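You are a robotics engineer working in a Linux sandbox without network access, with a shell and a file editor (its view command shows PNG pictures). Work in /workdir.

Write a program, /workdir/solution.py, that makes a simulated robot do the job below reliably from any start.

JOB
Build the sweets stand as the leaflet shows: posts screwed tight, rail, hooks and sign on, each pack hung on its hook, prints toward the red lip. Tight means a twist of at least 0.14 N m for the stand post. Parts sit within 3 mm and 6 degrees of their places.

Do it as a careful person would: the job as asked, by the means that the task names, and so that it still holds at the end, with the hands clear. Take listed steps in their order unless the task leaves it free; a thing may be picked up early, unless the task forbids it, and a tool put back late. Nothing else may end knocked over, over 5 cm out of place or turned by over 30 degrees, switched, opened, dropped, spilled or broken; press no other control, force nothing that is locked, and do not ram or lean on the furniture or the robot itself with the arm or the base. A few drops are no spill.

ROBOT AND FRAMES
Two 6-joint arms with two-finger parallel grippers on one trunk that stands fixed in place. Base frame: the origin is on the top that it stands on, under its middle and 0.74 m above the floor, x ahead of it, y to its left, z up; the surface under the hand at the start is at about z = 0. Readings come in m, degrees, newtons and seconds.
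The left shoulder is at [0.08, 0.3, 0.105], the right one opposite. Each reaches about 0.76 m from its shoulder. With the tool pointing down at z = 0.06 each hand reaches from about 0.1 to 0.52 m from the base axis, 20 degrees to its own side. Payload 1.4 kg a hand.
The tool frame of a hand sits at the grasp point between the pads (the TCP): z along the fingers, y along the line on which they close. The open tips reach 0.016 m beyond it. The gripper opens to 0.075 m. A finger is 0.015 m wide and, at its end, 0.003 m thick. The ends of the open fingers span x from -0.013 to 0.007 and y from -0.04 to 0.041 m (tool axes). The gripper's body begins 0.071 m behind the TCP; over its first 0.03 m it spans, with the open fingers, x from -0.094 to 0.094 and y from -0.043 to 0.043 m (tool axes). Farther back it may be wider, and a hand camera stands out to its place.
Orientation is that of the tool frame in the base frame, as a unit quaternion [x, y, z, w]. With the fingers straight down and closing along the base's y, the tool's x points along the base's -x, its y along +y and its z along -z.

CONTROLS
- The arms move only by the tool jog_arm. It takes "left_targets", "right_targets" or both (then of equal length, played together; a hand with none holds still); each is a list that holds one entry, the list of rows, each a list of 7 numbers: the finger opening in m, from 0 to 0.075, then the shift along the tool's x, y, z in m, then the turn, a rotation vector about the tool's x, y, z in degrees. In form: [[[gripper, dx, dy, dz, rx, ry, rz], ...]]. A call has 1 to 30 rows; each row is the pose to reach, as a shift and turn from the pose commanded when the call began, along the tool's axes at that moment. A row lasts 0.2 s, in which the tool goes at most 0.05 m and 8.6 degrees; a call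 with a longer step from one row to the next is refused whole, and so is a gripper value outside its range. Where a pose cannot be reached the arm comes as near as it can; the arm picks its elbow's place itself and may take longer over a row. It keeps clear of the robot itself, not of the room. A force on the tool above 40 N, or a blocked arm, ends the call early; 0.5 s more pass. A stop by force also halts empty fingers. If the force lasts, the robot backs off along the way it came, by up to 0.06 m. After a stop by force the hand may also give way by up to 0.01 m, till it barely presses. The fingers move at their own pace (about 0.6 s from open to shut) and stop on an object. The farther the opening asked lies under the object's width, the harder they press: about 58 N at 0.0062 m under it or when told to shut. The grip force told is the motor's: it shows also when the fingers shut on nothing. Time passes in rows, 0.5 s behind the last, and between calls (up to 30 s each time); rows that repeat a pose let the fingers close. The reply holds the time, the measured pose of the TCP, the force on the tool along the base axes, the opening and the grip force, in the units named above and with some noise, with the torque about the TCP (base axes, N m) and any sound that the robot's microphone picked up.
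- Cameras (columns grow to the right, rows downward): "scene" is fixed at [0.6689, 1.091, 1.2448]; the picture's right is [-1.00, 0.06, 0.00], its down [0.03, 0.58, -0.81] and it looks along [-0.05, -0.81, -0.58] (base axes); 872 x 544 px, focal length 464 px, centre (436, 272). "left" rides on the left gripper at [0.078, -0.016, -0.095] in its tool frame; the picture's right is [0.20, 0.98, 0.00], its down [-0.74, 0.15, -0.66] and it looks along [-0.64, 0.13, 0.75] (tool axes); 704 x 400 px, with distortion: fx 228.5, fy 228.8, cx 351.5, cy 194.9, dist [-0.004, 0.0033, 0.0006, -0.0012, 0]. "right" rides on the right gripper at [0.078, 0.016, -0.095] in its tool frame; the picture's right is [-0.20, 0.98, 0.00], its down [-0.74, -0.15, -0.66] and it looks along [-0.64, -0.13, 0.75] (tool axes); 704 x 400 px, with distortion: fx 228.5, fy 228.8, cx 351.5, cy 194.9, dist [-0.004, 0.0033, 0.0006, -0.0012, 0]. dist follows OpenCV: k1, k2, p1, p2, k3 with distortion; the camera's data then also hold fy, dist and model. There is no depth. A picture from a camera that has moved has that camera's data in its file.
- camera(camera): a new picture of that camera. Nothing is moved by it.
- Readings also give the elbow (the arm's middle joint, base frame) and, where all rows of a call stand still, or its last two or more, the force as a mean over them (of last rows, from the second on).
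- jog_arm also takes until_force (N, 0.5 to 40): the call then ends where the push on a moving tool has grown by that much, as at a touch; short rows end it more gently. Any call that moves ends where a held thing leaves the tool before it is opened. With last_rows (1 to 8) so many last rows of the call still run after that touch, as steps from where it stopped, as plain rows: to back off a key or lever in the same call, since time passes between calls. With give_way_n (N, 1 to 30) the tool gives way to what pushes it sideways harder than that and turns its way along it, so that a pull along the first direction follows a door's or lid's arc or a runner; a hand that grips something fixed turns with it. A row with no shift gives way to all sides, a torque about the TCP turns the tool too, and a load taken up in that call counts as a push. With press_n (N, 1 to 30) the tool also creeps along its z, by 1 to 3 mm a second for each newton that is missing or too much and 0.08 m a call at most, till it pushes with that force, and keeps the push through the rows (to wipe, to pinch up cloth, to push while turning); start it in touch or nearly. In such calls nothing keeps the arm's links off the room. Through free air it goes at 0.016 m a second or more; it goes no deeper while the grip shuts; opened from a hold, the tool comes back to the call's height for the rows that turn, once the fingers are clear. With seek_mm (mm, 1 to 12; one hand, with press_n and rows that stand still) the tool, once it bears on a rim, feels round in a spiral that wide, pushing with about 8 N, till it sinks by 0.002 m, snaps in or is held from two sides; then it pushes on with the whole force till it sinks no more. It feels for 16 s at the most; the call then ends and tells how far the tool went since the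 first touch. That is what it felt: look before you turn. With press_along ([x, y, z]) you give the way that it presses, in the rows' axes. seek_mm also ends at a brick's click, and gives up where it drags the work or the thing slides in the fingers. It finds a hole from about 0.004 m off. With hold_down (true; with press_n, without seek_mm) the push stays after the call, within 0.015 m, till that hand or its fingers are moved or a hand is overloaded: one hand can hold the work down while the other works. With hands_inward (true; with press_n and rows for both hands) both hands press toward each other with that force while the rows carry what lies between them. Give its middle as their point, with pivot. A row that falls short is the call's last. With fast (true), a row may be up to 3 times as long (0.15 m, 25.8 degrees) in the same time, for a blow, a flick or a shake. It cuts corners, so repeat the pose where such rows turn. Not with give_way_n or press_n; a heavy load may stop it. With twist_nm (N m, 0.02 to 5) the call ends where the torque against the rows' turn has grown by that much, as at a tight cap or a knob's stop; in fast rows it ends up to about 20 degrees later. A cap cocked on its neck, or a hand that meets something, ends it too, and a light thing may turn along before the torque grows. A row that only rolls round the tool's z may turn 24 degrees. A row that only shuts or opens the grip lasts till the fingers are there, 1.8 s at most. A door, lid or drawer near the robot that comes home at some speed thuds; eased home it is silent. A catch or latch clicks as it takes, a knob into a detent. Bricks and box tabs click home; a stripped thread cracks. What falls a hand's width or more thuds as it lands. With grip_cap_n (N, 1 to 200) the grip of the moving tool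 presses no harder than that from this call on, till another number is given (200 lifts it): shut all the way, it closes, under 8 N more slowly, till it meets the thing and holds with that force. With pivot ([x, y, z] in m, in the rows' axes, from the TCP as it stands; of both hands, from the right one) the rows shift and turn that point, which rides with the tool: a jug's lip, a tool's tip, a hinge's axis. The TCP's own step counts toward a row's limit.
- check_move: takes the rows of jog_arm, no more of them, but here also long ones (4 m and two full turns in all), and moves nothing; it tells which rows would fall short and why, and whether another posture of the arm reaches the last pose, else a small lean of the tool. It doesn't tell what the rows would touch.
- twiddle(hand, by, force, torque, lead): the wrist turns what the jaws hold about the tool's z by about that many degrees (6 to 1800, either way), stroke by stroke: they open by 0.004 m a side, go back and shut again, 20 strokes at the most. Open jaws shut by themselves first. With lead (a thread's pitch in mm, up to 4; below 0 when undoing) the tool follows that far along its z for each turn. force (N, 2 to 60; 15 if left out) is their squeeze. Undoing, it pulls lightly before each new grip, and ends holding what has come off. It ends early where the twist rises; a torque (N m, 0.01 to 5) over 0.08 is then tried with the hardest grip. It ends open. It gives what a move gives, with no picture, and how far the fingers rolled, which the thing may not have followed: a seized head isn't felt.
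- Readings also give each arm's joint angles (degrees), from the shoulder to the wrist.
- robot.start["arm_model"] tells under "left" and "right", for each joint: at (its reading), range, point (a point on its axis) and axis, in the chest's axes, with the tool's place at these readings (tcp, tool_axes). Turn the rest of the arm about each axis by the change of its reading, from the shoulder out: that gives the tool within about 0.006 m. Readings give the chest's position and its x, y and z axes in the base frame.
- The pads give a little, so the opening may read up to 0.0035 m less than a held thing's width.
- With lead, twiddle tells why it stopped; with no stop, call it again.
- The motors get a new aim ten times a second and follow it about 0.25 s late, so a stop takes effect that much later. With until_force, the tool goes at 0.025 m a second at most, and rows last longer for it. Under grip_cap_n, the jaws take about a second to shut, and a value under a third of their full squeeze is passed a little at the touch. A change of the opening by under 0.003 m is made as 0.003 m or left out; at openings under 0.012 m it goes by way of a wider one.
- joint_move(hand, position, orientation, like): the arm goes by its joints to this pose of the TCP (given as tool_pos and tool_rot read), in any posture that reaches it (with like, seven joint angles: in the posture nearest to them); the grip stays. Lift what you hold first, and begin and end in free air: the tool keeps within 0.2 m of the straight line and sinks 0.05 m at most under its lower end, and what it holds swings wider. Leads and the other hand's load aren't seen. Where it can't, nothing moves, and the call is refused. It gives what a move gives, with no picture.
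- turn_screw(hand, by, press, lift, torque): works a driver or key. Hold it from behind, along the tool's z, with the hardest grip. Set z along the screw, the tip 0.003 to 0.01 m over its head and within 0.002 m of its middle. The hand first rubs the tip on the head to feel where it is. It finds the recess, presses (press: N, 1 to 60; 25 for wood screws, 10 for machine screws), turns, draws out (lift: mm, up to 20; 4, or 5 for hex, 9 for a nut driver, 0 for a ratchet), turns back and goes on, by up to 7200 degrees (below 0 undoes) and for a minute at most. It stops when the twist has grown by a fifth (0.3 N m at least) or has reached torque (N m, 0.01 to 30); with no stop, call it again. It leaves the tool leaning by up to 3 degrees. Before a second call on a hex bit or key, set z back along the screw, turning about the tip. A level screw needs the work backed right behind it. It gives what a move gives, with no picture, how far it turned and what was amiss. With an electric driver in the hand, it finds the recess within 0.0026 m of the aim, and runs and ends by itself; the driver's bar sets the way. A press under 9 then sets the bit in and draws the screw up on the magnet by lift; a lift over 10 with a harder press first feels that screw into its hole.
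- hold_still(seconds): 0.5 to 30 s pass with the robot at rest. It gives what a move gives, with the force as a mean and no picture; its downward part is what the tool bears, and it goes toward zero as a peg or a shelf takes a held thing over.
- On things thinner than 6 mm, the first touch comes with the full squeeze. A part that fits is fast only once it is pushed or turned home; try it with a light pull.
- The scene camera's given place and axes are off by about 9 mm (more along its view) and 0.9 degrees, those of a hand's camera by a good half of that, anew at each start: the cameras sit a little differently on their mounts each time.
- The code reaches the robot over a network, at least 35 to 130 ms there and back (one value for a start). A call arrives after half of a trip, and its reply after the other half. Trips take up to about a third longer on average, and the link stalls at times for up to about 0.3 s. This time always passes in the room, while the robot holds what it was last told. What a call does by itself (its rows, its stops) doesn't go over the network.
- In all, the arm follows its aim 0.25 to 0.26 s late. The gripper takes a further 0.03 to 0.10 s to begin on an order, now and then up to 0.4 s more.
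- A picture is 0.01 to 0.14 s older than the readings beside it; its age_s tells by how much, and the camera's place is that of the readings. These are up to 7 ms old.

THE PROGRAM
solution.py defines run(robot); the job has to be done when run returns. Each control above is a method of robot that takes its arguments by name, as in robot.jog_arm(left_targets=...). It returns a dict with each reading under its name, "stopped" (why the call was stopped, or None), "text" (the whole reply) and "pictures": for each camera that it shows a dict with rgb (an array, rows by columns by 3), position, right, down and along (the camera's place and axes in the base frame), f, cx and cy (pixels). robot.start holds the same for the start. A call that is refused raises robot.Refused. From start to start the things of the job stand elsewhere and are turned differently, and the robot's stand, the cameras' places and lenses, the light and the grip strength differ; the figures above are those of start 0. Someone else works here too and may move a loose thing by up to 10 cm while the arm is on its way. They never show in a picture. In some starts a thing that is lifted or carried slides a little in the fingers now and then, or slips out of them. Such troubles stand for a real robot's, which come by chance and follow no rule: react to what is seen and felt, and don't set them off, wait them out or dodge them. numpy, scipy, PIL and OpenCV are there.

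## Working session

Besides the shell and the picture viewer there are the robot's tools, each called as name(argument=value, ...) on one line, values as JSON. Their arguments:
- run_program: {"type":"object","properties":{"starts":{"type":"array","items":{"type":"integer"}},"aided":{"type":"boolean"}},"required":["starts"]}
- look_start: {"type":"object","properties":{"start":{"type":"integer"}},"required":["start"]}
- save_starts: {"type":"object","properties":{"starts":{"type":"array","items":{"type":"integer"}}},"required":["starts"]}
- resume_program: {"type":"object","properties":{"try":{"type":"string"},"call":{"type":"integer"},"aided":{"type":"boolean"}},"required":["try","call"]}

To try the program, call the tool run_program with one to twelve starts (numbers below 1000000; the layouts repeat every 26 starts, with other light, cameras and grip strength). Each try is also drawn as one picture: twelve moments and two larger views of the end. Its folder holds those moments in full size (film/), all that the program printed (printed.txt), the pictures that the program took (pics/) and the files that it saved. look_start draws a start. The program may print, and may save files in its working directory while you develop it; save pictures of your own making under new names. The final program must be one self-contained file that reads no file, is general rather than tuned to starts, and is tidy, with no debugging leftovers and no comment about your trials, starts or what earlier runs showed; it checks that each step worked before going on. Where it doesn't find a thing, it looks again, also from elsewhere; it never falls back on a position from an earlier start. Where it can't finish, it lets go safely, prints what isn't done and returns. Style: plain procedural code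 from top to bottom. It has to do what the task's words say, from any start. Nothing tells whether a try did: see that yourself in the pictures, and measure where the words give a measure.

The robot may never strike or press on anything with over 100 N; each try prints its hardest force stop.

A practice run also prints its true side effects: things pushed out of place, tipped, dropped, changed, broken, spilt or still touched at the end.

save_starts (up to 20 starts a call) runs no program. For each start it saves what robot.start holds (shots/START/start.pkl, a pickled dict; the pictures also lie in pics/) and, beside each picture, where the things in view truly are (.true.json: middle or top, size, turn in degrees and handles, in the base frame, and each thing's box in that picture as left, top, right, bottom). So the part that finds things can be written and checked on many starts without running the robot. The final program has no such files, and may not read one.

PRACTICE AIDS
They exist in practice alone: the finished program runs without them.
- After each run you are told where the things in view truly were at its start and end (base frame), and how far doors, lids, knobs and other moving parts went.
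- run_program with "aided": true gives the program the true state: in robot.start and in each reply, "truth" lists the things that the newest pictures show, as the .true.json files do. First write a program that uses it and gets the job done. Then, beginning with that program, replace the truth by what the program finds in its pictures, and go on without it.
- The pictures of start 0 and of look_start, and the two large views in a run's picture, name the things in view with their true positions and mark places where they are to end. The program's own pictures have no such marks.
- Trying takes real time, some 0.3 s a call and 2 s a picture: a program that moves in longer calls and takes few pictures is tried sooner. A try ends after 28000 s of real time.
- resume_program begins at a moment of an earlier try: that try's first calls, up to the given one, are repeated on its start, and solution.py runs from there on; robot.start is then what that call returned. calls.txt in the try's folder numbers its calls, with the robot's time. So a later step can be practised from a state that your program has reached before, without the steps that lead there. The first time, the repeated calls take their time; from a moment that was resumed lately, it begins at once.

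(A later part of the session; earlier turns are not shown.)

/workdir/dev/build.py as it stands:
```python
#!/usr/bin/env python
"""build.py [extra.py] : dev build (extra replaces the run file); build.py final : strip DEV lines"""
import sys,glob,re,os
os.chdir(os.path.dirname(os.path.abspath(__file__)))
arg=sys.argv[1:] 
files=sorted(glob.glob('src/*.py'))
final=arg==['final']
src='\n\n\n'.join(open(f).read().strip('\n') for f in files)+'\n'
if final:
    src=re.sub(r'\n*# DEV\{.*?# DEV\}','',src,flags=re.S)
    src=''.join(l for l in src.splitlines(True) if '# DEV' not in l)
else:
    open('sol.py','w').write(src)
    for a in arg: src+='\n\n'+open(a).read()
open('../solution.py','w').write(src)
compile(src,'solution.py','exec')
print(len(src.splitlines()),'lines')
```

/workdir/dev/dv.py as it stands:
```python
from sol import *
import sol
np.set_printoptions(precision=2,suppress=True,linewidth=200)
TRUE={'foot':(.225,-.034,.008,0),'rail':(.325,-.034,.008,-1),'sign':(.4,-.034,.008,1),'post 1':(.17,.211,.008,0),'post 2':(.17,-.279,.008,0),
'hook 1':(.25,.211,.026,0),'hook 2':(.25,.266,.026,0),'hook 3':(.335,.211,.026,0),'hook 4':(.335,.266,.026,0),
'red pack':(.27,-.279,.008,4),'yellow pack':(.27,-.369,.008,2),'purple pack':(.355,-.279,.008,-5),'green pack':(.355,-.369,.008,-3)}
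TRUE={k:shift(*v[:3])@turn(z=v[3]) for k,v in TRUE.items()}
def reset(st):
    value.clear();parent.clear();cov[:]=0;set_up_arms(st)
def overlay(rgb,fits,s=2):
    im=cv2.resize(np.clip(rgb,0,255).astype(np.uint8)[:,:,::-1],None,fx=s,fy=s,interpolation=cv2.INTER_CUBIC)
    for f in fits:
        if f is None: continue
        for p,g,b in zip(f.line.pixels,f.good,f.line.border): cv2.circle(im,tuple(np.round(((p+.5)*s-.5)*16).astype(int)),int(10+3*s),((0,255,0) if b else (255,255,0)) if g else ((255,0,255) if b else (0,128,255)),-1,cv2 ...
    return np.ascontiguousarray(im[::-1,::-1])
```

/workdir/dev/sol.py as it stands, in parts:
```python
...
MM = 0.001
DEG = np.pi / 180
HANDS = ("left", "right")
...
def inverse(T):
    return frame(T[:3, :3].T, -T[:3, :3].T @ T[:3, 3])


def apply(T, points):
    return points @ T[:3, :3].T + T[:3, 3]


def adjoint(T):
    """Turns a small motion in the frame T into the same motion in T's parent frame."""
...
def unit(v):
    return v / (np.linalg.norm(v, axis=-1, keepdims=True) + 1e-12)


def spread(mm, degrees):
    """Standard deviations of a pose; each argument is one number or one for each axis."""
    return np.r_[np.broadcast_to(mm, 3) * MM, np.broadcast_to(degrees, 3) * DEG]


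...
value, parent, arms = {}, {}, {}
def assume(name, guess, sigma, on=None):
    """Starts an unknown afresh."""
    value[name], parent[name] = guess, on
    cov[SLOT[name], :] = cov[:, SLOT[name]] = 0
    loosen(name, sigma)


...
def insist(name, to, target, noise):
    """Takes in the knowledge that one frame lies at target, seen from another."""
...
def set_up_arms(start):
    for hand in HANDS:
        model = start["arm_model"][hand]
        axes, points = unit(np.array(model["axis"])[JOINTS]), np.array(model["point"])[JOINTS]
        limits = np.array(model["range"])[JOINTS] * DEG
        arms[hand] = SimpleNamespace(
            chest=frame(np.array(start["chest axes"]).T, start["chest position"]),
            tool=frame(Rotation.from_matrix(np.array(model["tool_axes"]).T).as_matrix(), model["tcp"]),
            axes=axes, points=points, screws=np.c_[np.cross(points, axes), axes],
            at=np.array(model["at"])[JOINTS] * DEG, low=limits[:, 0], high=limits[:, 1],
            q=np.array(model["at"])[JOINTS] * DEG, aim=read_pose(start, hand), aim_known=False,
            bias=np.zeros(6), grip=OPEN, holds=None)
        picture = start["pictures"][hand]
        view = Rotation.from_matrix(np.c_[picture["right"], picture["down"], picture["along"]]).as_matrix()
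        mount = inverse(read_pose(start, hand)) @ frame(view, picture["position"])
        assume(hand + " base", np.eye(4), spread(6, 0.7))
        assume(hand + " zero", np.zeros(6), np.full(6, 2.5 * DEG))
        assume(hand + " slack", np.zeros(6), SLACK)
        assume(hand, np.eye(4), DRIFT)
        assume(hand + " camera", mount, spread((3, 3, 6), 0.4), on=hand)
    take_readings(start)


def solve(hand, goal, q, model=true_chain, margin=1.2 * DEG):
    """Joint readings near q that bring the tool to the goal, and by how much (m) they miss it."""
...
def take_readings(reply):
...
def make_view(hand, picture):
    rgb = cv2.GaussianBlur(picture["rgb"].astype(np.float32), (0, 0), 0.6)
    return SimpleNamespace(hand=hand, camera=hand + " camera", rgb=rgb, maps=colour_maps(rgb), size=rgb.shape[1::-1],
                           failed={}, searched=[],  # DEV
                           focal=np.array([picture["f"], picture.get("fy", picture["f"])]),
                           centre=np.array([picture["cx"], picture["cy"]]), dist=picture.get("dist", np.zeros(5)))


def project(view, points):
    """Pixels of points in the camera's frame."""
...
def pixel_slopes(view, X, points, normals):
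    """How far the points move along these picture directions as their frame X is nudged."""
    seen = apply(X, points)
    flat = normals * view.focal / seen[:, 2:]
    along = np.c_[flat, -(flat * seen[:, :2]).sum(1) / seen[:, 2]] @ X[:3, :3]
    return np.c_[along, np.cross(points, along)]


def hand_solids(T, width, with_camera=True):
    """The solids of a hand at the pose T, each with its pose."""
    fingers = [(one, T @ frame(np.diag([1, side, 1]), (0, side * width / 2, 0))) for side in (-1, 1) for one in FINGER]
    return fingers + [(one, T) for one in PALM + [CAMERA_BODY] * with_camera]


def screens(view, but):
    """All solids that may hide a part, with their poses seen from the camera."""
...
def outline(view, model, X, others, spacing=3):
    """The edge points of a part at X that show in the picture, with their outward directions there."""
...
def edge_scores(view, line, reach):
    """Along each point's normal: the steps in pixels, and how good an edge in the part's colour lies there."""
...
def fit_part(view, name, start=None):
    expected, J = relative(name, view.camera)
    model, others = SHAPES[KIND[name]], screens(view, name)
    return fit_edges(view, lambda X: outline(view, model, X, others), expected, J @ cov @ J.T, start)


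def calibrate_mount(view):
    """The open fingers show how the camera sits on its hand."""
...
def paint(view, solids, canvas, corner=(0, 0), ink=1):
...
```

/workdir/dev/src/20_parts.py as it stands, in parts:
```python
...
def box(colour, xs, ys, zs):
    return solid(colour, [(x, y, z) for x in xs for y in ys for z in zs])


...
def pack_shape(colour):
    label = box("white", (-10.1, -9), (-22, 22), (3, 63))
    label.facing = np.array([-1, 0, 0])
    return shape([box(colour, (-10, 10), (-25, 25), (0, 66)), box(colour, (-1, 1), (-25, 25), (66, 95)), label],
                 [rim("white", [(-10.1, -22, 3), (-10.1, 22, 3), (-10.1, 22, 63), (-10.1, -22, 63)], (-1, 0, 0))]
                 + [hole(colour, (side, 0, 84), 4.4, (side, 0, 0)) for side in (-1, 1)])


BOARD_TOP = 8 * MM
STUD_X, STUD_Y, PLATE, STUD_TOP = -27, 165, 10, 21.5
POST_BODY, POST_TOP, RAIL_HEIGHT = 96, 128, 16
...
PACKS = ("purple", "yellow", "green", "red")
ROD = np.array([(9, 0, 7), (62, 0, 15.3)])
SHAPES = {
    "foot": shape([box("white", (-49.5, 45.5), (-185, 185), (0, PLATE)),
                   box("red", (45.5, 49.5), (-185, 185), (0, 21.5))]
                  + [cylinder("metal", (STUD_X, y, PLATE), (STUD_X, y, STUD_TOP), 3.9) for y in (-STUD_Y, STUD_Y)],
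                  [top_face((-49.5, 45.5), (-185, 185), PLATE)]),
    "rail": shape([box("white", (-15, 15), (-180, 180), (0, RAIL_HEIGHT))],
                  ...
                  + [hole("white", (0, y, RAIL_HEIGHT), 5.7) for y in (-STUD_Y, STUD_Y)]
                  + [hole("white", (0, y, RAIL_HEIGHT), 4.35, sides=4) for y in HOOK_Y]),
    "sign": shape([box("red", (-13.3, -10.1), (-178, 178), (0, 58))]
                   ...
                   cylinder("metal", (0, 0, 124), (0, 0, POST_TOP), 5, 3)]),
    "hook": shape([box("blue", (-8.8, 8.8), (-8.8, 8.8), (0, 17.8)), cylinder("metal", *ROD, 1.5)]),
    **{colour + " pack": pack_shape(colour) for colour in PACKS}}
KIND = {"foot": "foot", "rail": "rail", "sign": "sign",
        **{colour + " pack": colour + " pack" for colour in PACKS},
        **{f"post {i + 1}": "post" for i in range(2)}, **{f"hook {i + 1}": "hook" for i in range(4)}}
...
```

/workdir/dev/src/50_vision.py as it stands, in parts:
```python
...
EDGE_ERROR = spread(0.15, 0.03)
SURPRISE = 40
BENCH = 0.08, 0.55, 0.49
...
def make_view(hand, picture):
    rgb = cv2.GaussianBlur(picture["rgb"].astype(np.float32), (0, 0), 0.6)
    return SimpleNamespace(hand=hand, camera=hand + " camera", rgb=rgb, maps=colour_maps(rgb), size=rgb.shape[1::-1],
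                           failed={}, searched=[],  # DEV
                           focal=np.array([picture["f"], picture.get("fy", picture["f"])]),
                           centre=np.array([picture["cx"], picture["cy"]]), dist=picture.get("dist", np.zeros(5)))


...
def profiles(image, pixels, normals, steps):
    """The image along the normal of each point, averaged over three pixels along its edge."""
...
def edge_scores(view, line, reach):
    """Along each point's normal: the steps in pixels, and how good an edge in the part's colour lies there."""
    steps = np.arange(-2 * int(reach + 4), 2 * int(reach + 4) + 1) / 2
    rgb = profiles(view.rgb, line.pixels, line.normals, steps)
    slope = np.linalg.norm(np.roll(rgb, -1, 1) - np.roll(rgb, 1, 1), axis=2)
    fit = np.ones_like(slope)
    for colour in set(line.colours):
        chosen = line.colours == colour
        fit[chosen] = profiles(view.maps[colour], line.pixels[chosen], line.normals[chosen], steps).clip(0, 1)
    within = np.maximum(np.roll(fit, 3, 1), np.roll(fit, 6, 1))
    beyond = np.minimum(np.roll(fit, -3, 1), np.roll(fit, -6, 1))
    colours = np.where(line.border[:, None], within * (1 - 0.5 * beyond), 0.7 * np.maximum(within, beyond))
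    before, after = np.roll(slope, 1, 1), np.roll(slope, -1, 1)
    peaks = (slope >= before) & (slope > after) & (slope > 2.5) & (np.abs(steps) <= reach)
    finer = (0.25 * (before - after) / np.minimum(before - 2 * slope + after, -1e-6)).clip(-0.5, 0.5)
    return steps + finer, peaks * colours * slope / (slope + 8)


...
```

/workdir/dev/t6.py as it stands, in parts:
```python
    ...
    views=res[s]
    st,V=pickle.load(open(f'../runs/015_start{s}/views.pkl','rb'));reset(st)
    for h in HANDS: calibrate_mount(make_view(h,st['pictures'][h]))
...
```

```bash
cd /workdir/dev; cat > t7.py <<'E'
# dims BA: free camera per view, free planar pose per part (shared), per-edge-group offsets, pixel bias per colour
from dv import *
import sys,time
res=pickle.load(open('t1.pkl','rb'))
rows=[];vi=0
for s in res:
    st,V=pickle.load(open(f'../runs/015_start{s}/views.pkl','rb'));reset(st)
    for h in HANDS: calibrate_mount(make_view(h,st['pictures'][h]))
    for h,p,C,P,r,fits in res[s]:
        for n,X in TRUE.items(): assume(n,X,spread((.5,.5,.05),(.01,.01,.3 if n!='foot' else .01)))
        take_readings(r);view=make_view(h,p)
        C0=TRUE['foot']@inverse(P['foot'])@C
        for it in range(2):
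            assume(view.camera,C0,spread(3,.6));F={}
            for n in KIND:
                f=fit_part(view,n)
                if f and f.support>.6: insist(n,view.camera,f.measured,f.noise);F[n]=f
            C0=value[view.camera]
        if len(F)<4: continue
        for n,f in F.items():
            X=inverse(C0)@TRUE[n];line=outline(view,SHAPES[KIND[n]],f.pose,screens(view,n))
            steps,scores=edge_scores(view,line,2.5)
            best=np.arange(len(steps)),(scores*np.exp(-.5*(steps/1.2)**2)).argmax(1)
            tg=line.pixels+steps[best][:,None]*line.normals;ok=(scores[best]>.2)&(np.abs(steps[best])<1.6)
            rows.append(dict(view=vi,name=n,X=X,C=C0,pts=line.points[ok],tg=tg[ok],nr=line.normals[ok],w=line.weights[ok],border=line.border[ok],col=line.colours[ok],focal=view.focal,centre=view.centre,dist=view.dist))
        vi+=1
pickle.dump(rows,open('t7.pkl','wb'));print(vi,len(rows))
E
python t7.py
cat > t8.py <<'E'
from dv import *
rows=pickle.load(open('t7.pkl','rb'))
def params(kind,P):
    "dict name -> dP/dparam (n,3)"
    x,y,z=(P/MM).T;n=len(P);D={};ex,ey,ez=np.eye(3)
    def add(name,m,d): D[kind.split()[-1]+' '+name]=m[:,None]*np.broadcast_to(d,(n,3))
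    sy=np.sign(y)[:,None]*ey;sx=np.sign(x)[:,None]*ex
    near=lambda a,b,t=.06:np.abs(a-b)<t
    def rad(cx,cy): return unit(np.c_[x-cx,y-cy,0*z])
    if kind=='foot':
        stud=np.hypot(x+27,np.abs(y)-165)<5
        add('back',near(x,-49.5),ex);add('lipin',near(x,45.5),ex);add('lipout',near(x,49.5),ex);add('len',near(np.abs(y),185),sy)
        add('plate',near(z,10),ez);add('liptop',near(z,21.5)&~stud,ez);add('studtop',near(z,21.5)&stud,ez)
        add('studx',stud,ex);add('study',stud,sy);add('studr',stud,rad(-27,165*np.sign(y)))
    if kind=='rail':
        rh=np.hypot(x,np.abs(y)-165)<7;s1=(np.abs(x)<5)&near(np.abs(y),39,5);s2=(np.abs(x)<5)&near(np.abs(y),117,5)
        add('wid',near(np.abs(x),15),sx);add('len',near(np.abs(y),180),sy);add('top',z>15,ez);add('holey',rh,sy);add('holer',rh,rad(0,165*np.sign(y)))
        add('sq1',s1,sy);add('sq2',s2,sy);yy=np.sign(y)*np.where(s1,39,117)
        add('sqr',s1|s2,np.c_[x/4.35,(y-yy)/4.35,0*z]);add('sqx',s1|s2,ex);add('rhx',rh,ex)
    if kind=='sign':
        ring=(np.hypot(x,np.abs(y)-165)<12.5)&(z<22.1)&~near(x,-10.1,.001);hole=ring&(np.hypot(x,np.abs(y)-165)<7)
        add('back',near(x,-13.3),ex);add('front',near(x,-10.1,.001),ex);add('len',near(np.abs(y),178),sy);add('top',near(z,58),ez);add('bottom',near(z,0)&~ring,ez)
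        add('ringy',ring,sy);add('ringx',ring,ex);add('ringR',ring&~hole,rad(0,165*np.sign(y)));add('ringr',hole,rad(0,165*np.sign(y)));add('ringtop',ring&near(z,22),ez)
    if kind=='post':
        r=np.hypot(x,y);add('R',r>10,rad(0,0));add('r',(r<10)&(z<124.1),rad(0,0));add('tip',z>124.1,rad(0,0));add('body',near(z,96),ez);add('top',near(z,128),ez)
    if kind=='hook':
        rod=x>8.81;add('wx',~rod&near(np.abs(x),8.8),sx);add('wy',~rod&near(np.abs(y),8.8),sy);add('top',~rod&near(z,17.8),ez);add('bottom',~rod&near(z,0),ez)
        t=((x-9)/53)[:,None];add('z0',rod,(1-t)*ez);add('z1',rod,t*ez);add('end',x>61.5,ex);add('rodr',rod,unit(np.c_[0*x,y,z-7-8.3*t[:,0]]))
    if 'pack' in kind:
        hole=np.hypot(y,z-84)<5
        add('wx',np.abs(x)>9,sx);add('wy',near(np.abs(y),25),sy);add('body',near(z,66),ez);add('top',near(z,95),ez);add('holez',hole,ez);add('holer',hole,unit(np.c_[0*x,y,z-84]));add('tab',near(np.abs(x),1),sx)
        add('laby',near(np.abs(y),22,.001),sy);add('labtop',near(z,63,.001),ez);add('labbot',near(z,3,.001),ez)
    return D
idx={}
def I(k): return idx.setdefault(k,len(idx))
B=[]
for r in rows:
    if len(r['pts'])<5: continue
    v=SimpleNamespace(**r);X=r['X'];P=r['pts'];miss=((r['tg']-project(v,apply(X,P)))*r['nr']).sum(1)
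    J=pixel_slopes(v,X,P,r['nr']);Jc=J@adjoint(inverse(X))
    cols={}
    for a in range(6): cols[I(('cam',r['view'],a))]=Jc[:,a]*(MM if a<3 else DEG)
    for a in (0,1,5): cols[I(('pose',r['name'],a))]=J[:,a]*(MM if a<3 else DEG)
    for k,d in params(KIND[r['name']],P).items(): cols[I(('dim',k))]=(J[:,:3]*d).sum(1)*MM
    for c in set(r['col']): cols[I(('bias',c if c in('white','metal','black') else 'colour'))]=cols.get(I(('bias',c if c in('white','metal','black') else 'colour')),0)+((r['col']==c)&r['border'])*1.
    cols[I(('f',))]=((r['tg']-r['centre'])*r['nr']).sum(1)/100
    B.append((np.array(list(cols)),np.array(list(cols.values())).T,miss,r['w']))
x=np.zeros(len(idx));keys=list(idx)
pri=np.array([{'cam':1e-3,'pose':1/.3**2*10,'dim':1/1.,'bias':1,'f':1}[k[0]] for k in keys])
for it in range(8):
    H=np.diag(pri).copy();g=np.zeros(len(x));e=[]
    for c,A,m,w in B:
        d=m-A@x[c];ww=w/(1+(d/(.5 if it else 3))**2)/.25;H[np.ix_(c,c)]+=A.T@(A*ww[:,None]);g[c]+=A.T@(ww*m);e.append(d)
    x=np.linalg.solve(H,g)
print('rms',np.concatenate(e).std());sd=np.sqrt(np.diag(np.linalg.inv(H)))
for t in('dim','bias','f','pose'): print(t,'; '.join('%s %.2f(%.2f)'%(' '.join(map(str,k[1:])),x[i],sd[i]) for i,k in sorted(enumerate(keys),key=lambda a:str(a[1])) if k[0]==t))
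E
python t8.py
```

```text
96 806
rms 0.4028704671691312
dim foot back -0.28(0.10); foot len -0.42(0.03); foot lipin -1.00(0.10); foot lipout -0.62(0.10); foot liptop 0.11(0.07); foot plate -1.05(0.05); foot studr 0.04(0.03); foot studtop -1.14(0.07); foot studx -0.05(0.10); foot study 0.02(0.04); hook bottom 0.20(0.06); hook end -0.80(0.06); hook rodr -0.04(0.03); hook top -0.77(0.05); hook wx -0.05(0.02); hook wy -0.04(0.02); hook z0 0.34(0.08); hook z1 0.67(0.08); pack body -0.49(0.05); pack holer 0.03(0.04); pack holez -1.17(0.08); pack labbot 0.70(0.11); pack labtop -1.07(0.08); pack laby -0.86(0.04); pack tab 0.10(0.01); pack top -0.29(0.06); pack wx -0.17(0.02); pack wy -0.08(0.02); post R -0.12(0.02); post body -0.18(0.04); post r -0.01(0.02); post tip -0.02(0.02); post top -0.03(0.04); rail holer -0.10(0.03); rail holey -0.02(0.04); rail len -0.06(0.04); rail rhx 0.02(0.03); rail sq1 0.01(0.04); rail sq2 -0.01(0.04); rail sqr 0.11(0.03); rail sqx 0.06(0.03); rail top -0.53(0.05); rail wid 0.03(0.03); sign back -0.04(0.10); sign bottom 0.12(0.08); sign front -0.16(0.11); sign len -0.16(0.04); sign ringR 0.10(0.04); sign ringr -0.42(0.06); sign ringtop -0.54(0.08); sign ringx 0.02(0.11); sign ringy -0.04(0.05); sign top -0.01(0.07)
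bias colour -0.18(0.01); black -0.27(0.03); metal -0.05(0.03); white 0.12(0.02)
f  0.05(0.02)
pose foot 0 -0.02(0.09); foot 1 -0.15(0.03); foot 5 0.02(0.01); green pack 0 -0.06(0.05); green pack 1 0.06(0.05); green pack 5 0.10(0.06); hook 1 0 -0.03(0.04); hook 1 1 0.04(0.04); hook 1 5 0.29(0.04); hook 2 0 -0.04(0.05); hook 2 1 0.15(0.05); hook 2 5 -0.06(0.06); hook 3 0 0.05(0.05); hook 3 1 -0.08(0.05); hook 3 5 0.02(0.05); hook 4 0 0.11(0.05); hook 4 1 0.09(0.05); hook 4 5 0.03(0.05); post 1 0 -0.06(0.05); post 1 1 0.04(0.05); post 1 5 0.00(0.09); post 2 0 0.08(0.05); post 2 1 -0.04(0.05); post 2 5 -0.00(0.09); purple pack 0 -0.02(0.04); purple pack 1 -0.07(0.04); purple pack 5 0.03(0.05); rail 0 -0.02(0.04); rail 1 -0.07(0.03); rail 5 -0.01(0.01); red pack 0 0.03(0.04); red pack 1 -0.04(0.04); red pack 5 -0.03(0.04); sign 0 -0.00(0.09); sign 1 -0.03(0.04); sign 5 -0.04(0.01); yellow pack 0 -0.01(0.05); yellow pack 1 0.11(0.05); yellow pack 5 -0.05(0.05)
```

```bash
cd /workdir/dev; python - <<'E'
p='src/20_parts.py';s=open(p).read()
s=s.replace('STUD_X, STUD_Y, PLATE, STUD_TOP = -27, 165, 10, 21.5','STUD_X, STUD_Y, PLATE, STUD_TOP = -27, 165, 10, 21.5')
open(p,'w').write(s)
s=open('t7.py').read()
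s=s.replace("            steps,scores=edge_scores(view,line,2.5)","            rgb0=view.rgb;view.rgb=lin;steps,scores=edge_scores(view,line,2.5);view.rgb=rgb0")
s=s.replace("        if len(F)<4: continue","        if len(F)<4: continue\n        g=float(sys.argv[1]);lin=cv2.GaussianBlur((p['rgb'].astype(np.float32)/110)**g*110/g*1.3,(0,0),.6)")
open('t7.py','w').write(s)
E
for g in 1.5 2.2; do python t7.py $g; python t8.py | grep -v ^pose; done; python - <<'E'
import json,glob
f=sorted(glob.glob('/workdir/shots/1/pics/*left*.true.json'))[0]
for t in json.load(open(f)): print(t)
E
```

```text
96 806
rms 0.3975384134858576
dim foot back -0.29(0.10); foot len -0.44(0.03); foot lipin -1.00(0.10); foot lipout -0.71(0.10); foot liptop 0.11(0.07); foot plate -0.94(0.05); foot studr 0.08(0.03); foot studtop -1.06(0.07); foot studx -0.04(0.10); foot study 0.02(0.04); hook bottom 0.13(0.06); hook end -0.82(0.06); hook rodr -0.09(0.03); hook top -0.67(0.05); hook wx -0.04(0.02); hook wy -0.08(0.02); hook z0 0.43(0.08); hook z1 0.75(0.08); pack body -0.34(0.05); pack holer 0.14(0.04); pack holez -1.20(0.08); pack labbot 0.72(0.11); pack labtop -0.99(0.08); pack laby -0.87(0.04); pack tab 0.10(0.01); pack top -0.22(0.06); pack wx -0.15(0.02); pack wy -0.08(0.02); post R -0.17(0.02); post body -0.13(0.04); post r 0.01(0.02); post tip -0.07(0.02); post top 0.02(0.04); rail holer -0.05(0.03); rail holey -0.02(0.03); rail len -0.07(0.04); rail rhx 0.02(0.03); rail sq1 0.01(0.04); rail sq2 -0.01(0.04); rail sqr 0.15(0.03); rail sqx 0.07(0.03); rail top -0.44(0.05); rail wid 0.03(0.03); sign back -0.02(0.10); sign bottom 0.13(0.08); sign front -0.27(0.11); sign len -0.11(0.04); sign ringR 0.03(0.04); sign ringr -0.19(0.06); sign ringtop -0.39(0.08); sign ringx -0.00(0.11); sign ringy 0.01(0.05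); sign top 0.14(0.07)
bias colour -0.12(0.01); black -0.09(0.03); metal -0.05(0.03); white 0.03(0.02)
f  0.06(0.02)
96 806
rms 0.4144046372753904
dim foot back -0.28(0.10); foot len -0.49(0.03); foot lipin -0.99(0.10); foot lipout -0.84(0.10); foot liptop 0.08(0.07); foot plate -0.84(0.05); foot studr 0.12(0.03); foot studtop -0.99(0.07); foot studx -0.02(0.10); foot study 0.01(0.04); hook bottom 0.02(0.07); hook end -0.88(0.06); hook rodr -0.18(0.03); hook top -0.61(0.06); hook wx -0.04(0.02); hook wy -0.15(0.02); hook z0 0.54(0.08); hook z1 0.84(0.08); pack body -0.20(0.05); pack holer 0.22(0.04); pack holez -1.20(0.08); pack labbot 0.75(0.11); pack labtop -0.93(0.08); pack laby -0.90(0.04); pack tab 0.10(0.01); pack top -0.21(0.06); pack wx -0.14(0.02); pack wy -0.09(0.02); post R -0.22(0.02); post body -0.11(0.05); post r 0.02(0.02); post tip -0.13(0.02); post top 0.04(0.05); rail holer 0.02(0.03); rail holey -0.02(0.03); rail len -0.08(0.04); rail rhx 0.02(0.03); rail sq1 0.01(0.04); rail sq2 -0.00(0.04); rail sqr 0.19(0.03); rail sqx 0.08(0.03); rail top -0.36(0.05); rail wid 0.01(0.03); sign back -0.03(0.10); sign bottom 0.18(0.09); sign front -0.36(0.11); sign len -0.08(0.04); sign ringR -0.05(0.04); sign ringr 0.04(0.06); sign ringtop -0.26(0.08); sign ringx -0.00(0.11); sign ringy 0.08(0.05); sign top 0.08(0.08)
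bias colour -0.04(0.01); black 0.12(0.03); metal -0.02(0.03); white -0.07(0.02)
f  0.06(0.02)
time_s
things
```

```bash
cd /workdir/dev; python - <<'E'
import json,glob
f=sorted(glob.glob('/workdir/shots/1/pics/*scene*.true.json'))[0]
for t in json.load(open(f))['things']: print({k:v for k,v in t.items() if k!='box'})
E
```

```text
{'name': 'hook rail', 'centre': [0.325, -0.034, 0.016], 'size': [0.36, 0.03, 0.016], 'yaw': 89.0, 'tilt': 0, 'foot_top_z': [0.008, 0.024]}
{'name': 'header sign', 'centre': [0.4, -0.034, 0.037], 'size': [0.356, 0.026, 0.058], 'yaw': 91.0, 'tilt': 0, 'foot_top_z': [0.008, 0.066]}
{'name': 'display hook', 'centre': [0.362, 0.211, 0.028], 'size': [0.018, 0.072, 0.033], 'yaw': 90.0, 'tilt': 0, 'foot_top_z': [0.011, 0.044]}
{'name': 'haw flakes pack', 'centre': [0.27, -0.279, 0.056], 'size': [0.05, 0.02, 0.095], 'yaw': 94.0, 'tilt': 0, 'foot_top_z': [0.008, 0.103]}
{'name': 'display hook', 'centre': [0.362, 0.266, 0.028], 'size': [0.018, 0.072, 0.033], 'yaw': 90.0, 'tilt': 0, 'foot_top_z': [0.011, 0.044]}
{'name': 'mint drops pack', 'centre': [0.355, -0.369, 0.056], 'size': [0.05, 0.02, 0.095], 'yaw': 87.0, 'tilt': 0, 'foot_top_z': [0.008, 0.103]}
{'name': 'display hook', 'centre': [0.277, 0.211, 0.028], 'size': [0.018, 0.072, 0.033], 'yaw': 90.0, 'tilt': 0, 'foot_top_z': [0.011, 0.044]}
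{'name': 'ginger candy pack', 'centre': [0.27, -0.369, 0.056], 'size': [0.05, 0.02, 0.095], 'yaw': 92.0, 'tilt': 0, 'foot_top_z': [0.008, 0.103]}
{'name': 'display hook', 'centre': [0.277, 0.266, 0.028], 'size': [0.018, 0.072, 0.033], 'yaw': 90.0, 'tilt': 0, 'foot_top_z': [0.011, 0.044]}
{'name': 'plum candy pack', 'centre': [0.355, -0.279, 0.056], 'size': [0.05, 0.02, 0.095], 'yaw': 85.0, 'tilt': 0, 'foot_top_z': [0.008, 0.103]}
{'name': 'stand post', 'centre': [0.17, -0.279, 0.072], 'size': [0.026, 0.026, 0.128], 'yaw': 90.0, 'tilt': 0, 'foot_top_z': [0.008, 0.136]}
{'name': 'stand post', 'centre': [0.17, 0.211, 0.072], 'size': [0.026, 0.026, 0.128], 'yaw': 90.0, 'tilt': 0, 'foot_top_z': [0.008, 0.136]}
{'name': 'hook block', 'centre': [0.293, 0.238, 0.017], 'size': [0.091, 0.125, 0.018], 'yaw': 90.0, 'tilt': 0, 'foot_top_z': [0.008, 0.026]}
{'name': 'spice box', 'centre': [0.355, 0.517, 0.035], 'size': [0.062, 0.04, 0.07], 'yaw': 87.0, 'tilt': 0, 'foot_top_z': [0.0, 0.07]}
{'name': 'sesame paste jar', 'centre': [0.235, 0.52, 0.033], 'size': [0.052, 0.052, 0.066], 'yaw': 94.0, 'tilt': 0, 'foot_top_z': [0.0, 0.066]}
{'name': 'sweets stand board', 'centre': [0.285, -0.034, 0.004], 'size': [0.76, 0.3, 0.008], 'yaw': 90.0, 'tilt': 0, 'foot_top_z': [0.0, 0.008]}
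```

```bash
cd /workdir/dev; python - <<'E'
p='src/20_parts.py';s=open(p).read()
for a,b in [('-27, 165, 10, 21.5','-27, 165, 9.2, 20.7'),('(-49.5, 45.5), (-185, 185)','(-49.7, 44.6), (-184.6, 184.6)'),('box("red", (45.5, 49.5), (-185, 185), (0, 21.5))','box("red", (44.6, 48.8), (-184.6, 184.6), (0, 21.6))'),
 ('[(9, 0, 7), (62, 0, 15.3)]','[(9, 0, 7.5), (61.3, 0, 16.1)]'),('(0, 17.8)','(0, 17.3)'),('(side, 0, 84), 4.4','(side, 0, 83), 4.5'),
 ('[(-10.1, -22, 3), (-10.1, 22, 3), (-10.1, 22, 63), (-10.1, -22, 63)]','[(-10.1, -21, 3.7), (-10.1, 21, 3.7), (-10.1, 21, 62), (-10.1, -21, 62)]'),('(-22, 22), (3, 63))','(-21, 21), (3.7, 62))'),
 ('(0, y, RAIL_HEIGHT), 4.35','(0, y, RAIL_HEIGHT), 4.5')]:
    assert a in s,a; s=s.replace(a,b)
open(p,'w').write(s)
p='src/50_vision.py';s=open(p).read()
for a,b in [('rgb = cv2.GaussianBlur(picture["rgb"].astype(np.float32), (0, 0), 0.6)','rgb = cv2.GaussianBlur(picture["rgb"].astype(np.float32) ** GAMMA, (0, 0), 0.6) ** (1 / GAMMA)'),
 ('SURPRISE = 40','GAMMA = 1.7\nSURPRISE = 40'),
 ('''    rgb = profiles(view.rgb, line.pixels, line.normals, steps)
    slope = np.linalg.norm(np.roll(rgb, -1, 1) - np.roll(rgb, 1, 1), axis=2)
''','''    rgb = profiles(view.rgb, line.pixels, line.normals, steps).clip(0)
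    contrast, slope = (np.linalg.norm(np.roll(tones, -1, 1) - np.roll(tones, 1, 1), axis=2) for tones in (rgb, rgb ** GAMMA))
'''),('(slope > 2.5)','(contrast > 2.5)'),('colours * slope / (slope + 8)','colours * contrast / (contrast + 8)')]:
    assert a in s,a; s=s.replace(a,b)
open(p,'w').write(s)
E
./build.py; python t1.py 5 x; python t1.py 2 x | cut -c1-250; python t1.py 5 x >/dev/null
```

```text
799 lines
0.90 0.93 2 0.91 *fot:0.96/0 *ral:1.00/0 *sin:1.00/0 *yek:0.85/2 *rek:0.94/3 *po1:0.95/3 *ho1:1.00/5 *ho2:1.00/9 *ho3:0.94/5 *ho4:0.79/6 |
1 0.90 fot:1.00/7 ral:1.00/1 sin:0.93/0 po1:1.00/0 ho1:1.00/1 ho2:0.91/0 ho3:1.00/1 ho4:0.96/1 |
3 0.87 fot:0.94/3 ral:1.00/3 sin:0.84/1 yek:0.58/0 rek:0.77/3 *puk:0.73/4 |
4 0.90 fot:0.93/1 ral:1.00/0 sin:0.91/4 puk:0.86/1 po1:0.76/3 ho3:0.66/7 *po2:1.00/1 |
5 0.93 fot:0.92/1 ral:1.00/1 sin:0.83/0 po1:0.83/4 po2:0.94/2 ho2:0.82/2 ho3:0.76/3 ho4:0.78/2 *rek:0.77/1 | puk:0.54/1 yek:0.27/0 rek:0.52/1
6 0.94 fot:0.83/4 ral:1.00/0 sin:0.92/0 po1:0.96/1 ho1:0.91/2 ho2:0.93/2 ho3:0.74/3 ho4:0.77/2 |
0 0.85 sin:0.94/1 ho2:1.00/4 ho4:0.96/0 |
9 0.90 fot:1.00/1 ral:1.00/4 sin:1.00/1 puk:0.83/12 yek:0.97/2 rek:0.96/2 po1:1.00/0 po2:1.00/0 ho1:0.92/1 ho2:0.96/2 ho3:1.00/2 ho4:0.94/4 |
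8 0.97 fot:0.97/10 ral:1.00/3 sin:1.00/1 puk:0.94/2 yek:0.96/0 rek:0.94/1 po2:1.00/2 |
10 0.94 fot:0.97/8 ral:1.00/0 sin:0.99/0 ho1:0.84/1 ho2:0.95/0 ho3:1.00/0 ho4:0.93/0 |
11 0.90 fot:0.97/0 ral:1.00/1 sin:0.96/5 po1:0.97/2 po2:0.96/3 |
12 0.94 fot:0.96/3 ral:1.00/1 sin:0.80/2 puk:1.00/3 po1:1.00/2 ho1:1.00/0 ho2:1.00/1 ho3:0.90/0 ho4:1.00/1 |
13 0.90 fot:0.87/6 ral:1.00/1 sin:0.88/0 puk:0.88/1 yek:0.89/2 rek:0.86/2 po2:0.78/2 ho3:0.91/0 ho4:0.93/0 *grk:0.80/2 |
7 0.90 sin:0.81/2 puk:0.91/1 | grk:0.54/2
5 4.4s [ 0.87 -0.31 -0.15 -0.01 -0.04 -0.06] 0.0/0 0.2/-0 0.5/0 0.5/0 0.4/0 0.6/0 0.3/-0 0.4/0 0.3/0 0.7/-0 0.7/0 0.5/0 0.6/1
0.97 0.95 2 0.95 *fot:0.96/4 *ral:1.00/2 *sin:1.00/0 *rek:0.96/3 *po1:1.00/2 *ho1:1.00/0 *ho2:1.00/2 *ho3:1.00/7 *ho4:0.95/5 |
1 0.95 fot:1.00/6 ral:1.00/0 sin:0.98/2 ho1:1.00/2 ho2:1.00/2 ho3:1.00/1 ho4:1.00/1 *po2:0.74/0 |
3 0.95 fot:0.97/4 ral:0.92/1 sin:0.84/5 rek:0.78/6 *puk:0.72/2 |
4 0.96 fot:0.99/2 ral:1.00/1 sin:0.90/5 po1:0.71/3 ho1:0.61/5 ho4:1.00/1 |
5 0.88 fot:0.98/5 ral:1.00/3 sin:0.73/3 puk:0.63/4 rek:0.68/2 po1:0.86/7 ho1:0.72/4 ho3:0.96/2 ho4:0.86/3 |
6 0.95 ral:1.00/6 sin:0.85/2 po1:0.98/2 ho1:0.67/0 ho2:0.76/2 ho3:0.90/0 ho4:0.81/0 | fot:0.52/7 po2:0.06/14
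0 0.97 sin:1.00/4 ho3:0.74/0 ho4:1.00/1 | po2:0.43/0
9 0.95 fot:0.98/1 ral:1.00/3 sin:1.00/1 puk:0.59/8 rek:0.90/1 po1:1.00/11 ho1:0.96/2 ho2:1.00/2 ho3:1.00/1 ho4:1.00/0 *yek:0.79/1 | po2:0.00/0
8 0.87 fot:1.00/4 ral:1.00/1 sin:1.00/1 puk:0.66/8 yek:0.95/1 rek:0.94/3 |
10 0.95 fot:0.97/8 ral:0.98/0 sin:0.91/0 ho1:1.00/1 ho2:0.90/1 ho3:0.84/0 ho4:1.00/0 |
11 0.94 fot:0.96/2 ral:1.00/2 sin:0.84/6 rek:1.00/3 po1:0.96/0 ho3:1.00/1 ho4:1.00/0 | po2:0.00/0
12 0.92 fot:0.98/7 ral:0.99/0 sin:0.87/1 rek:1.00/1 po1:1.00/1 ho1:1.00/0 ho2:1.00/0 ho3:1.00/0 ho4:1.00/0 *puk:0.89/0 | puk:0.38/8
13 0.92 fot:0.78/7 ral:1.00/2 sin:0.86/1 puk:0.94/0 yek:0.98/1 rek:0.92/1 *grk:0.95/0 |
7 0.93 sin:0.68/3 puk:0.92/1 grk:0.65/0 |
2 4.5s [11.58  6.71 -0.17  0.02 -0.05 -0.48] 0.0/0 0.2/180 0.7/-0 0.7/0 0.8/-0 1.1/0 0.4/-0 0.5/0 440.4/0 0.7/0 0.9/-0 1.1/0 0.9/0
```

View /workdir/v/a.png

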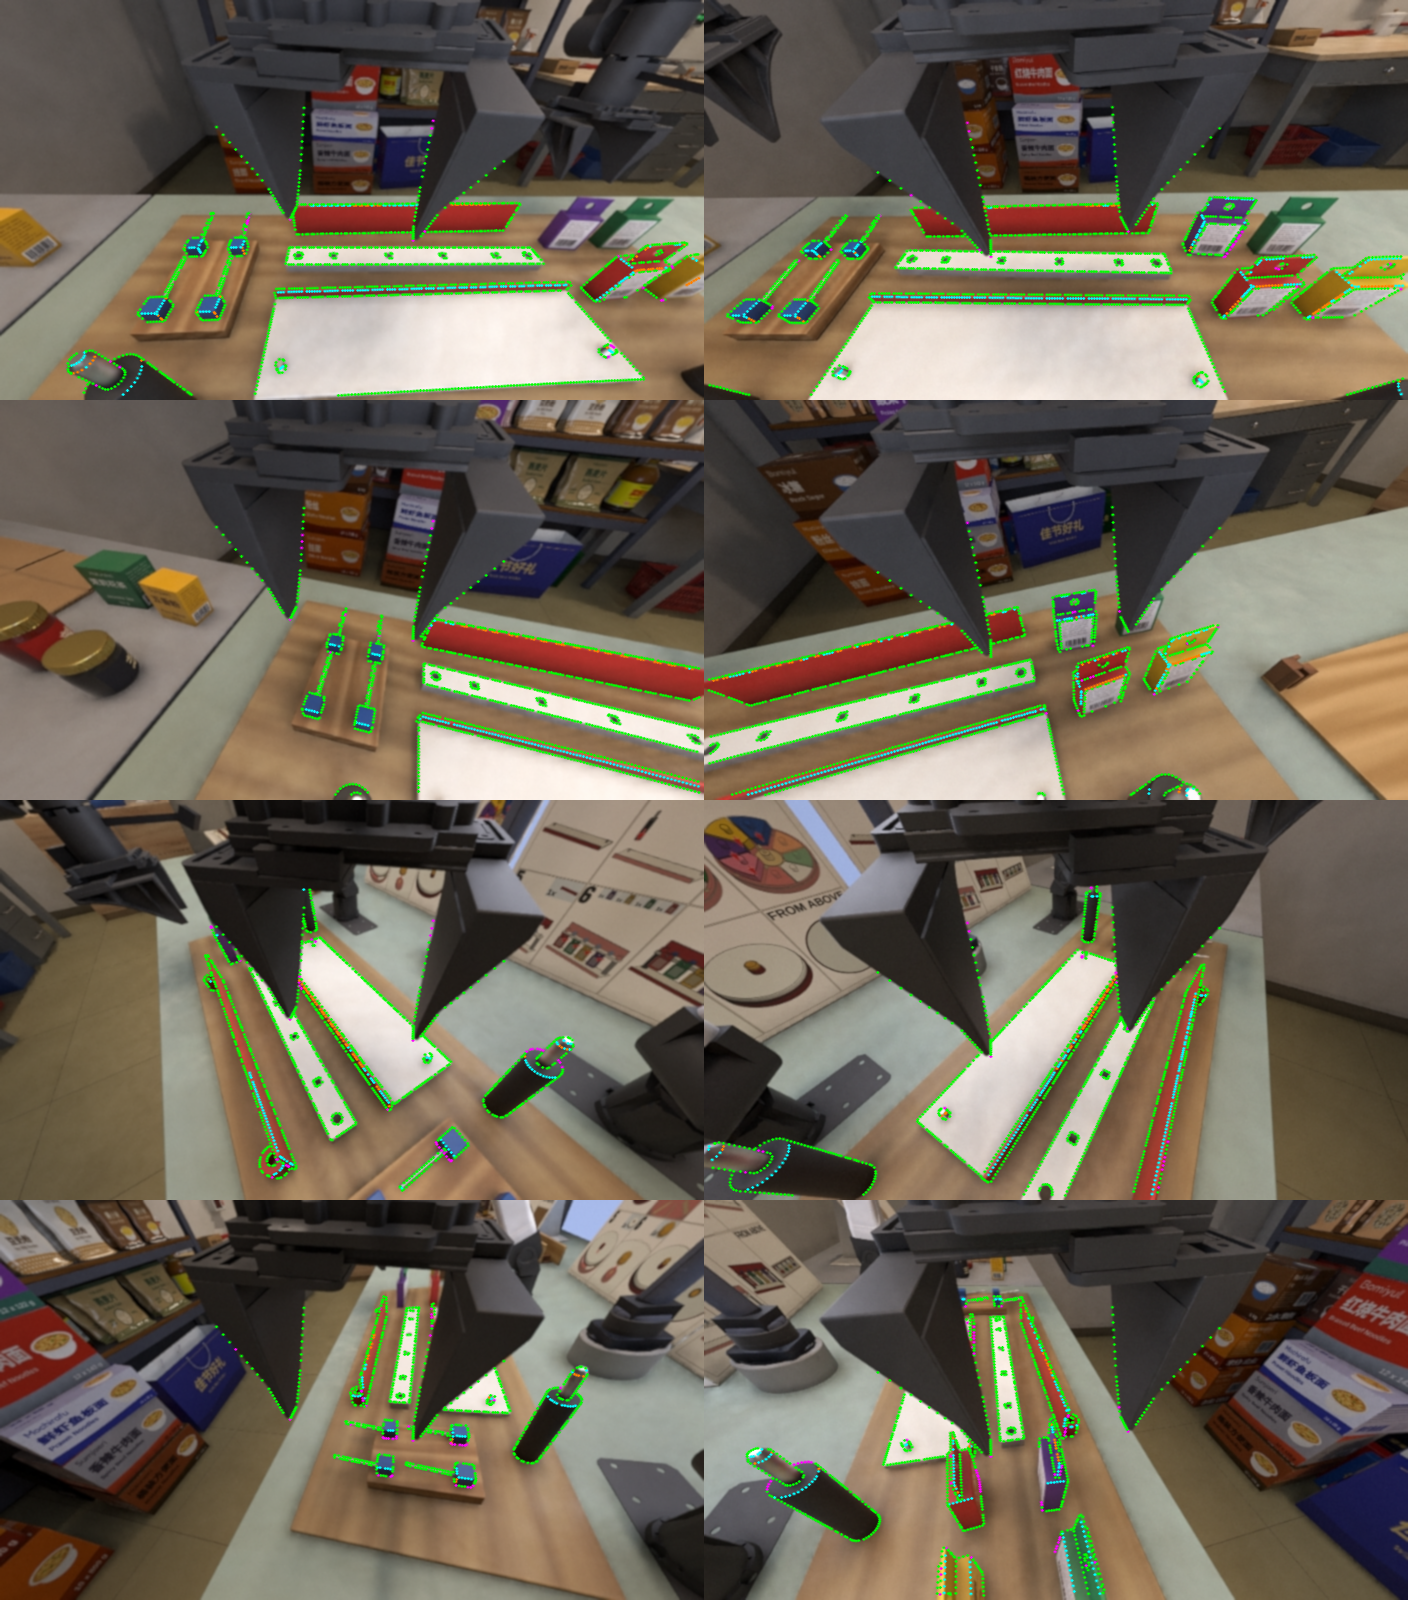

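```bash
cd /workdir/dev; python t1.py 99 | cut -c1-200; cat > t9.py <<'E'
from dv import *
res=pickle.load(open('t1.pkl','rb'))
for s in res:
  st,V=pickle.load(open(f'../runs/015_start{s}/views.pkl','rb'));reset(st)
  for hand in HANDS:
    acc={}
    for h,p,C,P,r,fits in res[s]:
        if h!=hand: continue
        take_readings(r);view=make_view(h,p);C0=TRUE['foot']@inverse(P['foot'])@C;b=inverse(C0)
        hsv=cv2.cvtColor(view.rgb/255,cv2.COLOR_RGB2HSV);lab=np.zeros((400,704),np.uint8);names=['','wood','table']
        paint(view,[(box('x',(140,430),(-410,340),(0,8)),b)],lab,ink=1)
        sol_=[(np.linalg.norm(apply(b@X,o.corners).mean(0))-(.02 if o.facing.any() and (inverse(b@X)[:3,3]@o.facing>.01) else -.02*o.facing.any()),o,b@X) for n,X in TRUE.items() for o in SHAPES[KIND[n]].solids]
        for d,o,X in sorted(sol_,key=lambda a:-a[0]):
            c=o.colour+('L' if o.facing.any() else '')
            if c not in names: names.append(c)
            paint(view,[(o,X)],lab,ink=names.index(c))
        paint(view,hand_solids(inverse(value[view.camera]),.075,False),lab,ink=0)
        for i,c in enumerate(names):
            m=cv2.erode((lab==i).astype(np.uint8),np.ones((4,4)))>0
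            if i and m.any(): acc.setdefault(c,[]).append(hsv[m])
    o=[]
    for c in ('wood','white','whiteL','green','purple','blue','yellow','red','black'):
        if c not in acc: continue
        a=np.concatenate(acc[c]);a[:,0]=np.where((a[:,0]>300)&(c=='red'),a[:,0]-360,a[:,0]);q=np.percentile(a,(15,85),axis=0)
        o.append('%s %d-%d %d-%d %d-%d|'%(c[:1]+c[-1],*q[:,0],*(100*q[:,1]),*(100*q[:,2])))
    print(s,hand[0],*o)
E
python t9.py
```

```text
0.93 0.95 1 4.3s [-2.92  5.15 -0.21 -0.   -0.05 -1.13] 0.0/0 0.2/-0 0.6/-0 0.7/0 0.5/-0 0.8/-0 0.4/-0 0.3/0 0.5/0 0.6/-0 1.0/-0 0.8/-0 1.0/0
0.97 0.95 2 4.6s [11.58  6.71 -0.17  0.02 -0.05 -0.48] 0.0/0 0.2/180 0.7/-0 0.7/0 0.8/-0 1.1/0 0.4/-0 0.5/0 440.4/0 0.7/0 0.9/-0 1.1/0 0.9/0
0.91 0.90 4 4.7s [ 1.72  4.1  -0.17 -0.   -0.05 -0.57] 0.0/0 0.2/180 0.7/-0 0.4/0 0.5/-0 0.7/0 0.3/-0 0.1/0 0.6/0 0.5/0 1.0/-0 1.1/-0 1.0/0
0.90 0.93 5 4.7s [ 0.87 -0.31 -0.15 -0.01 -0.04 -0.06] 0.0/0 0.2/-0 0.5/0 0.5/0 0.4/0 0.6/0 0.3/-0 0.4/0 0.3/0 0.7/-0 0.7/0 0.5/0 0.6/1
0.91 0.84 6 4.6s [-15.19   2.93  -0.18   0.    -0.04  -0.49] 0.0/0 0.2/180 0.5/-0 0.4/0 0.2/-0 green pack MISSING 0.3/0 0.2/0 0.5/0 1.0/-0 0.6/0 0.8/0 1.0/-0
0.92 0.88 7 4.6s [-3.96  5.72 -0.11  0.   -0.03 -1.13] 0.0/0 0.1/180 0.4/-0 0.4/0 0.6/0 0.8/0 0.4/-0 0.5/0 0.4/0 0.4/0 0.8/-0 0.8/-0 0.7/0
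0.88 0.95 8 4.4s [-2.35  0.28 -0.21 -0.01 -0.04 -0.87] 0.0/0 0.2/180 0.5/-0 0.3/0 0.5/-0 0.3/0 0.2/0 0.6/0 0.3/0 0.9/-0 0.6/0 1.1/-0 0.8/0
0.95 0.97 9 4.6s [-3.8  -1.64 -0.1  -0.   -0.03  0.73] 0.0/0 0.2/-0 0.4/-0 0.2/0 0.4/0 0.4/-0 0.1/0 0.6/0 0.5/0 1.0/-0 0.7/0 1.1/-0 0.8/0
1 l wd 27-31 35-43 31-43| we 16-27 3-6 52-69| wL 217-239 8-12 50-83| gn 128-154 38-59 11-55| pe 257-301 39-56 15-61| be 219-231 37-58 20-42| yw 37-40 83-88 22-28| rd 0-4 61-76 33-55| bk 17-222 8-36 7-15|
1 r wd 26-31 31-42 32-47| we 20-345 2-4 59-69| wL 220-231 11-15 63-95| gn 134-155 42-64 18-57| pe 258-263 52-60 39-67| be 219-228 47-65 20-39| yw 38-48 65-83 32-80| rd 0-3 64-74 37-59| bk 11-324 7-29 9-14|
2 l wd 25-28 39-46 42-57| we 5-17 6-9 76-93| wL 291-338 4-9 48-83| gn 121-141 42-55 14-34| pe 268-290 47-56 26-60| be 220-231 40-59 28-57| yw 37-39 36-68 56-72| rd 1-4 64-75 48-78| bk 13-268 8-40 10-20|
2 r wd 25-29 38-45 39-55| we 3-355 4-6 70-82| wL 268-317 4-7 57-90| gn 126-148 40-61 22-52| pe 267-271 50-57 40-60| be 219-226 53-65 26-51| yw 38-45 66-83 44-91| rd 0-3 66-75 49-70| bk 12-264 8-37 10-20|
4 l wd 27-33 27-37 39-52| we 216-227 3-9 76-89| wL 194-222 11-21 63-99| gn 148-160 48-65 16-68| pe 252-276 48-59 27-81| be 220-226 51-65 33-63| yw 41-44 75-82 32-42| rd -2-0 57-67 51-80| bk 19-303 6-24 9-24|
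4 r wd 22-28 32-43 34-47| we 264-339 3-5 63-72| wL 222-237 10-16 60-92| gn 136-158 41-64 19-57| pe 258-263 54-61 43-70| be 220-227 55-67 26-49| yw 37-49 64-80 37-88| rd -2-0 63-70 48-71| bk 11-339 9-29 9-20|
5 l wd 27-31 38-48 48-63| we 19-26 5-8 81-97| wL 16-350 3-10 50-73| gn 121-145 33-57 20-43| pe 266-292 37-55 27-50| be 219-233 33-60 28-59| yw 40-41 79-85 43-57| rd 2-6 64-75 47-67| bk 19-229 6-40 11-25|
5 r wd 27-31 37-48 46-65| we 20-28 6-9 79-94| wL 7-350 4-11 52-76| gn 120-144 37-58 28-48| pe 269-277 44-57 38-53| be 218-228 42-61 29-56| yw 38-43 66-84 50-80| rd 2-6 65-76 47-68| bk 19-59 8-38 13-27|
6 l wd 28-31 35-42 37-50| we 11-320 1-4 61-80| wL 221-260 6-9 52-86| gn 126-152 43-58 14-52| pe 260-297 44-55 17-57| be 220-231 40-61 21-51| yw 39-47 69-88 30-81| rd 0-4 60-72 37-59| bk 15-272 4-30 8-16|
6 r wd 27-30 37-45 33-47| we 11-24 3-8 54-69| wL 234-282 5-7 48-78| gn 120-149 43-62 17-45| pe 264-269 50-60 32-47| be 219-231 42-64 20-44| yw 38-46 65-87 34-76| rd 1-4 65-76 34-50| bk 13-233 8-35 8-15|
7 l wd 25-29 33-41 37-50| we 245-278 3-5 68-84| wL 231-260 10-14 39-65| gn 142-154 42-62 16-33| pe 259-273 50-61 26-45| be 221-230 46-64 24-52| yw 42-44 78-82 33-42| rd 0-2 60-71 39-58| bk 12-260 9-30 8-18|
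7 r wd 26-30 31-40 38-54| we 230-270 2-5 74-85| wL 227-250 8-14 48-75| gn 139-153 39-63 24-41| pe 259-266 49-60 37-52| be 219-225 56-67 27-51| yw 39-46 64-80 45-70| rd 0-2 62-71 42-59| bk 13-310 7-23 11-20|
8 l wd 22-28 24-35 38-51| we 232-245 6-10 75-88| wL 226-247 12-17 52-80| gn 139-159 38-58 14-41| pe 257-281 44-60 20-50| be 222-230 48-67 28-61| yw 39-45 68-83 30-59| rd -1-2 57-71 36-53| bk 14-341 8-24 8-23|
8 r wd 21-25 34-43 39-54| we 318-342 6-8 71-81| wL 265-299 8-11 51-74| gn 110-152 34-59 20-40| pe 265-272 48-61 38-50| be 222-232 47-65 28-51| yw 34-42 65-84 39-73| rd 0-3 64-75 39-57| bk 9-344 10-32 10-23|
9 l wd 26-32 24-34 36-53| we 218-230 5-8 70-86| wL 222-246 10-16 45-71| gn 133-157 38-58 14-38| pe 255-281 40-59 19-44| be 220-228 47-65 26-64| yw 40-44 70-84 28-41| rd -1-3 53-70 31-49| bk 19-251 6-23 8-21|
9 r wd 30-36 17-27 35-52| we 214-216 13-15 77-87| wL 218-226 17-23 50-76| gn 145-160 40-64 27-45| pe 253-257 50-62 39-49| be 220-225 55-71 32-58| yw 44-51 58-78 35-67| rd -2-2 55-68 32-49| bk 32-251 3-23 10-23|
```

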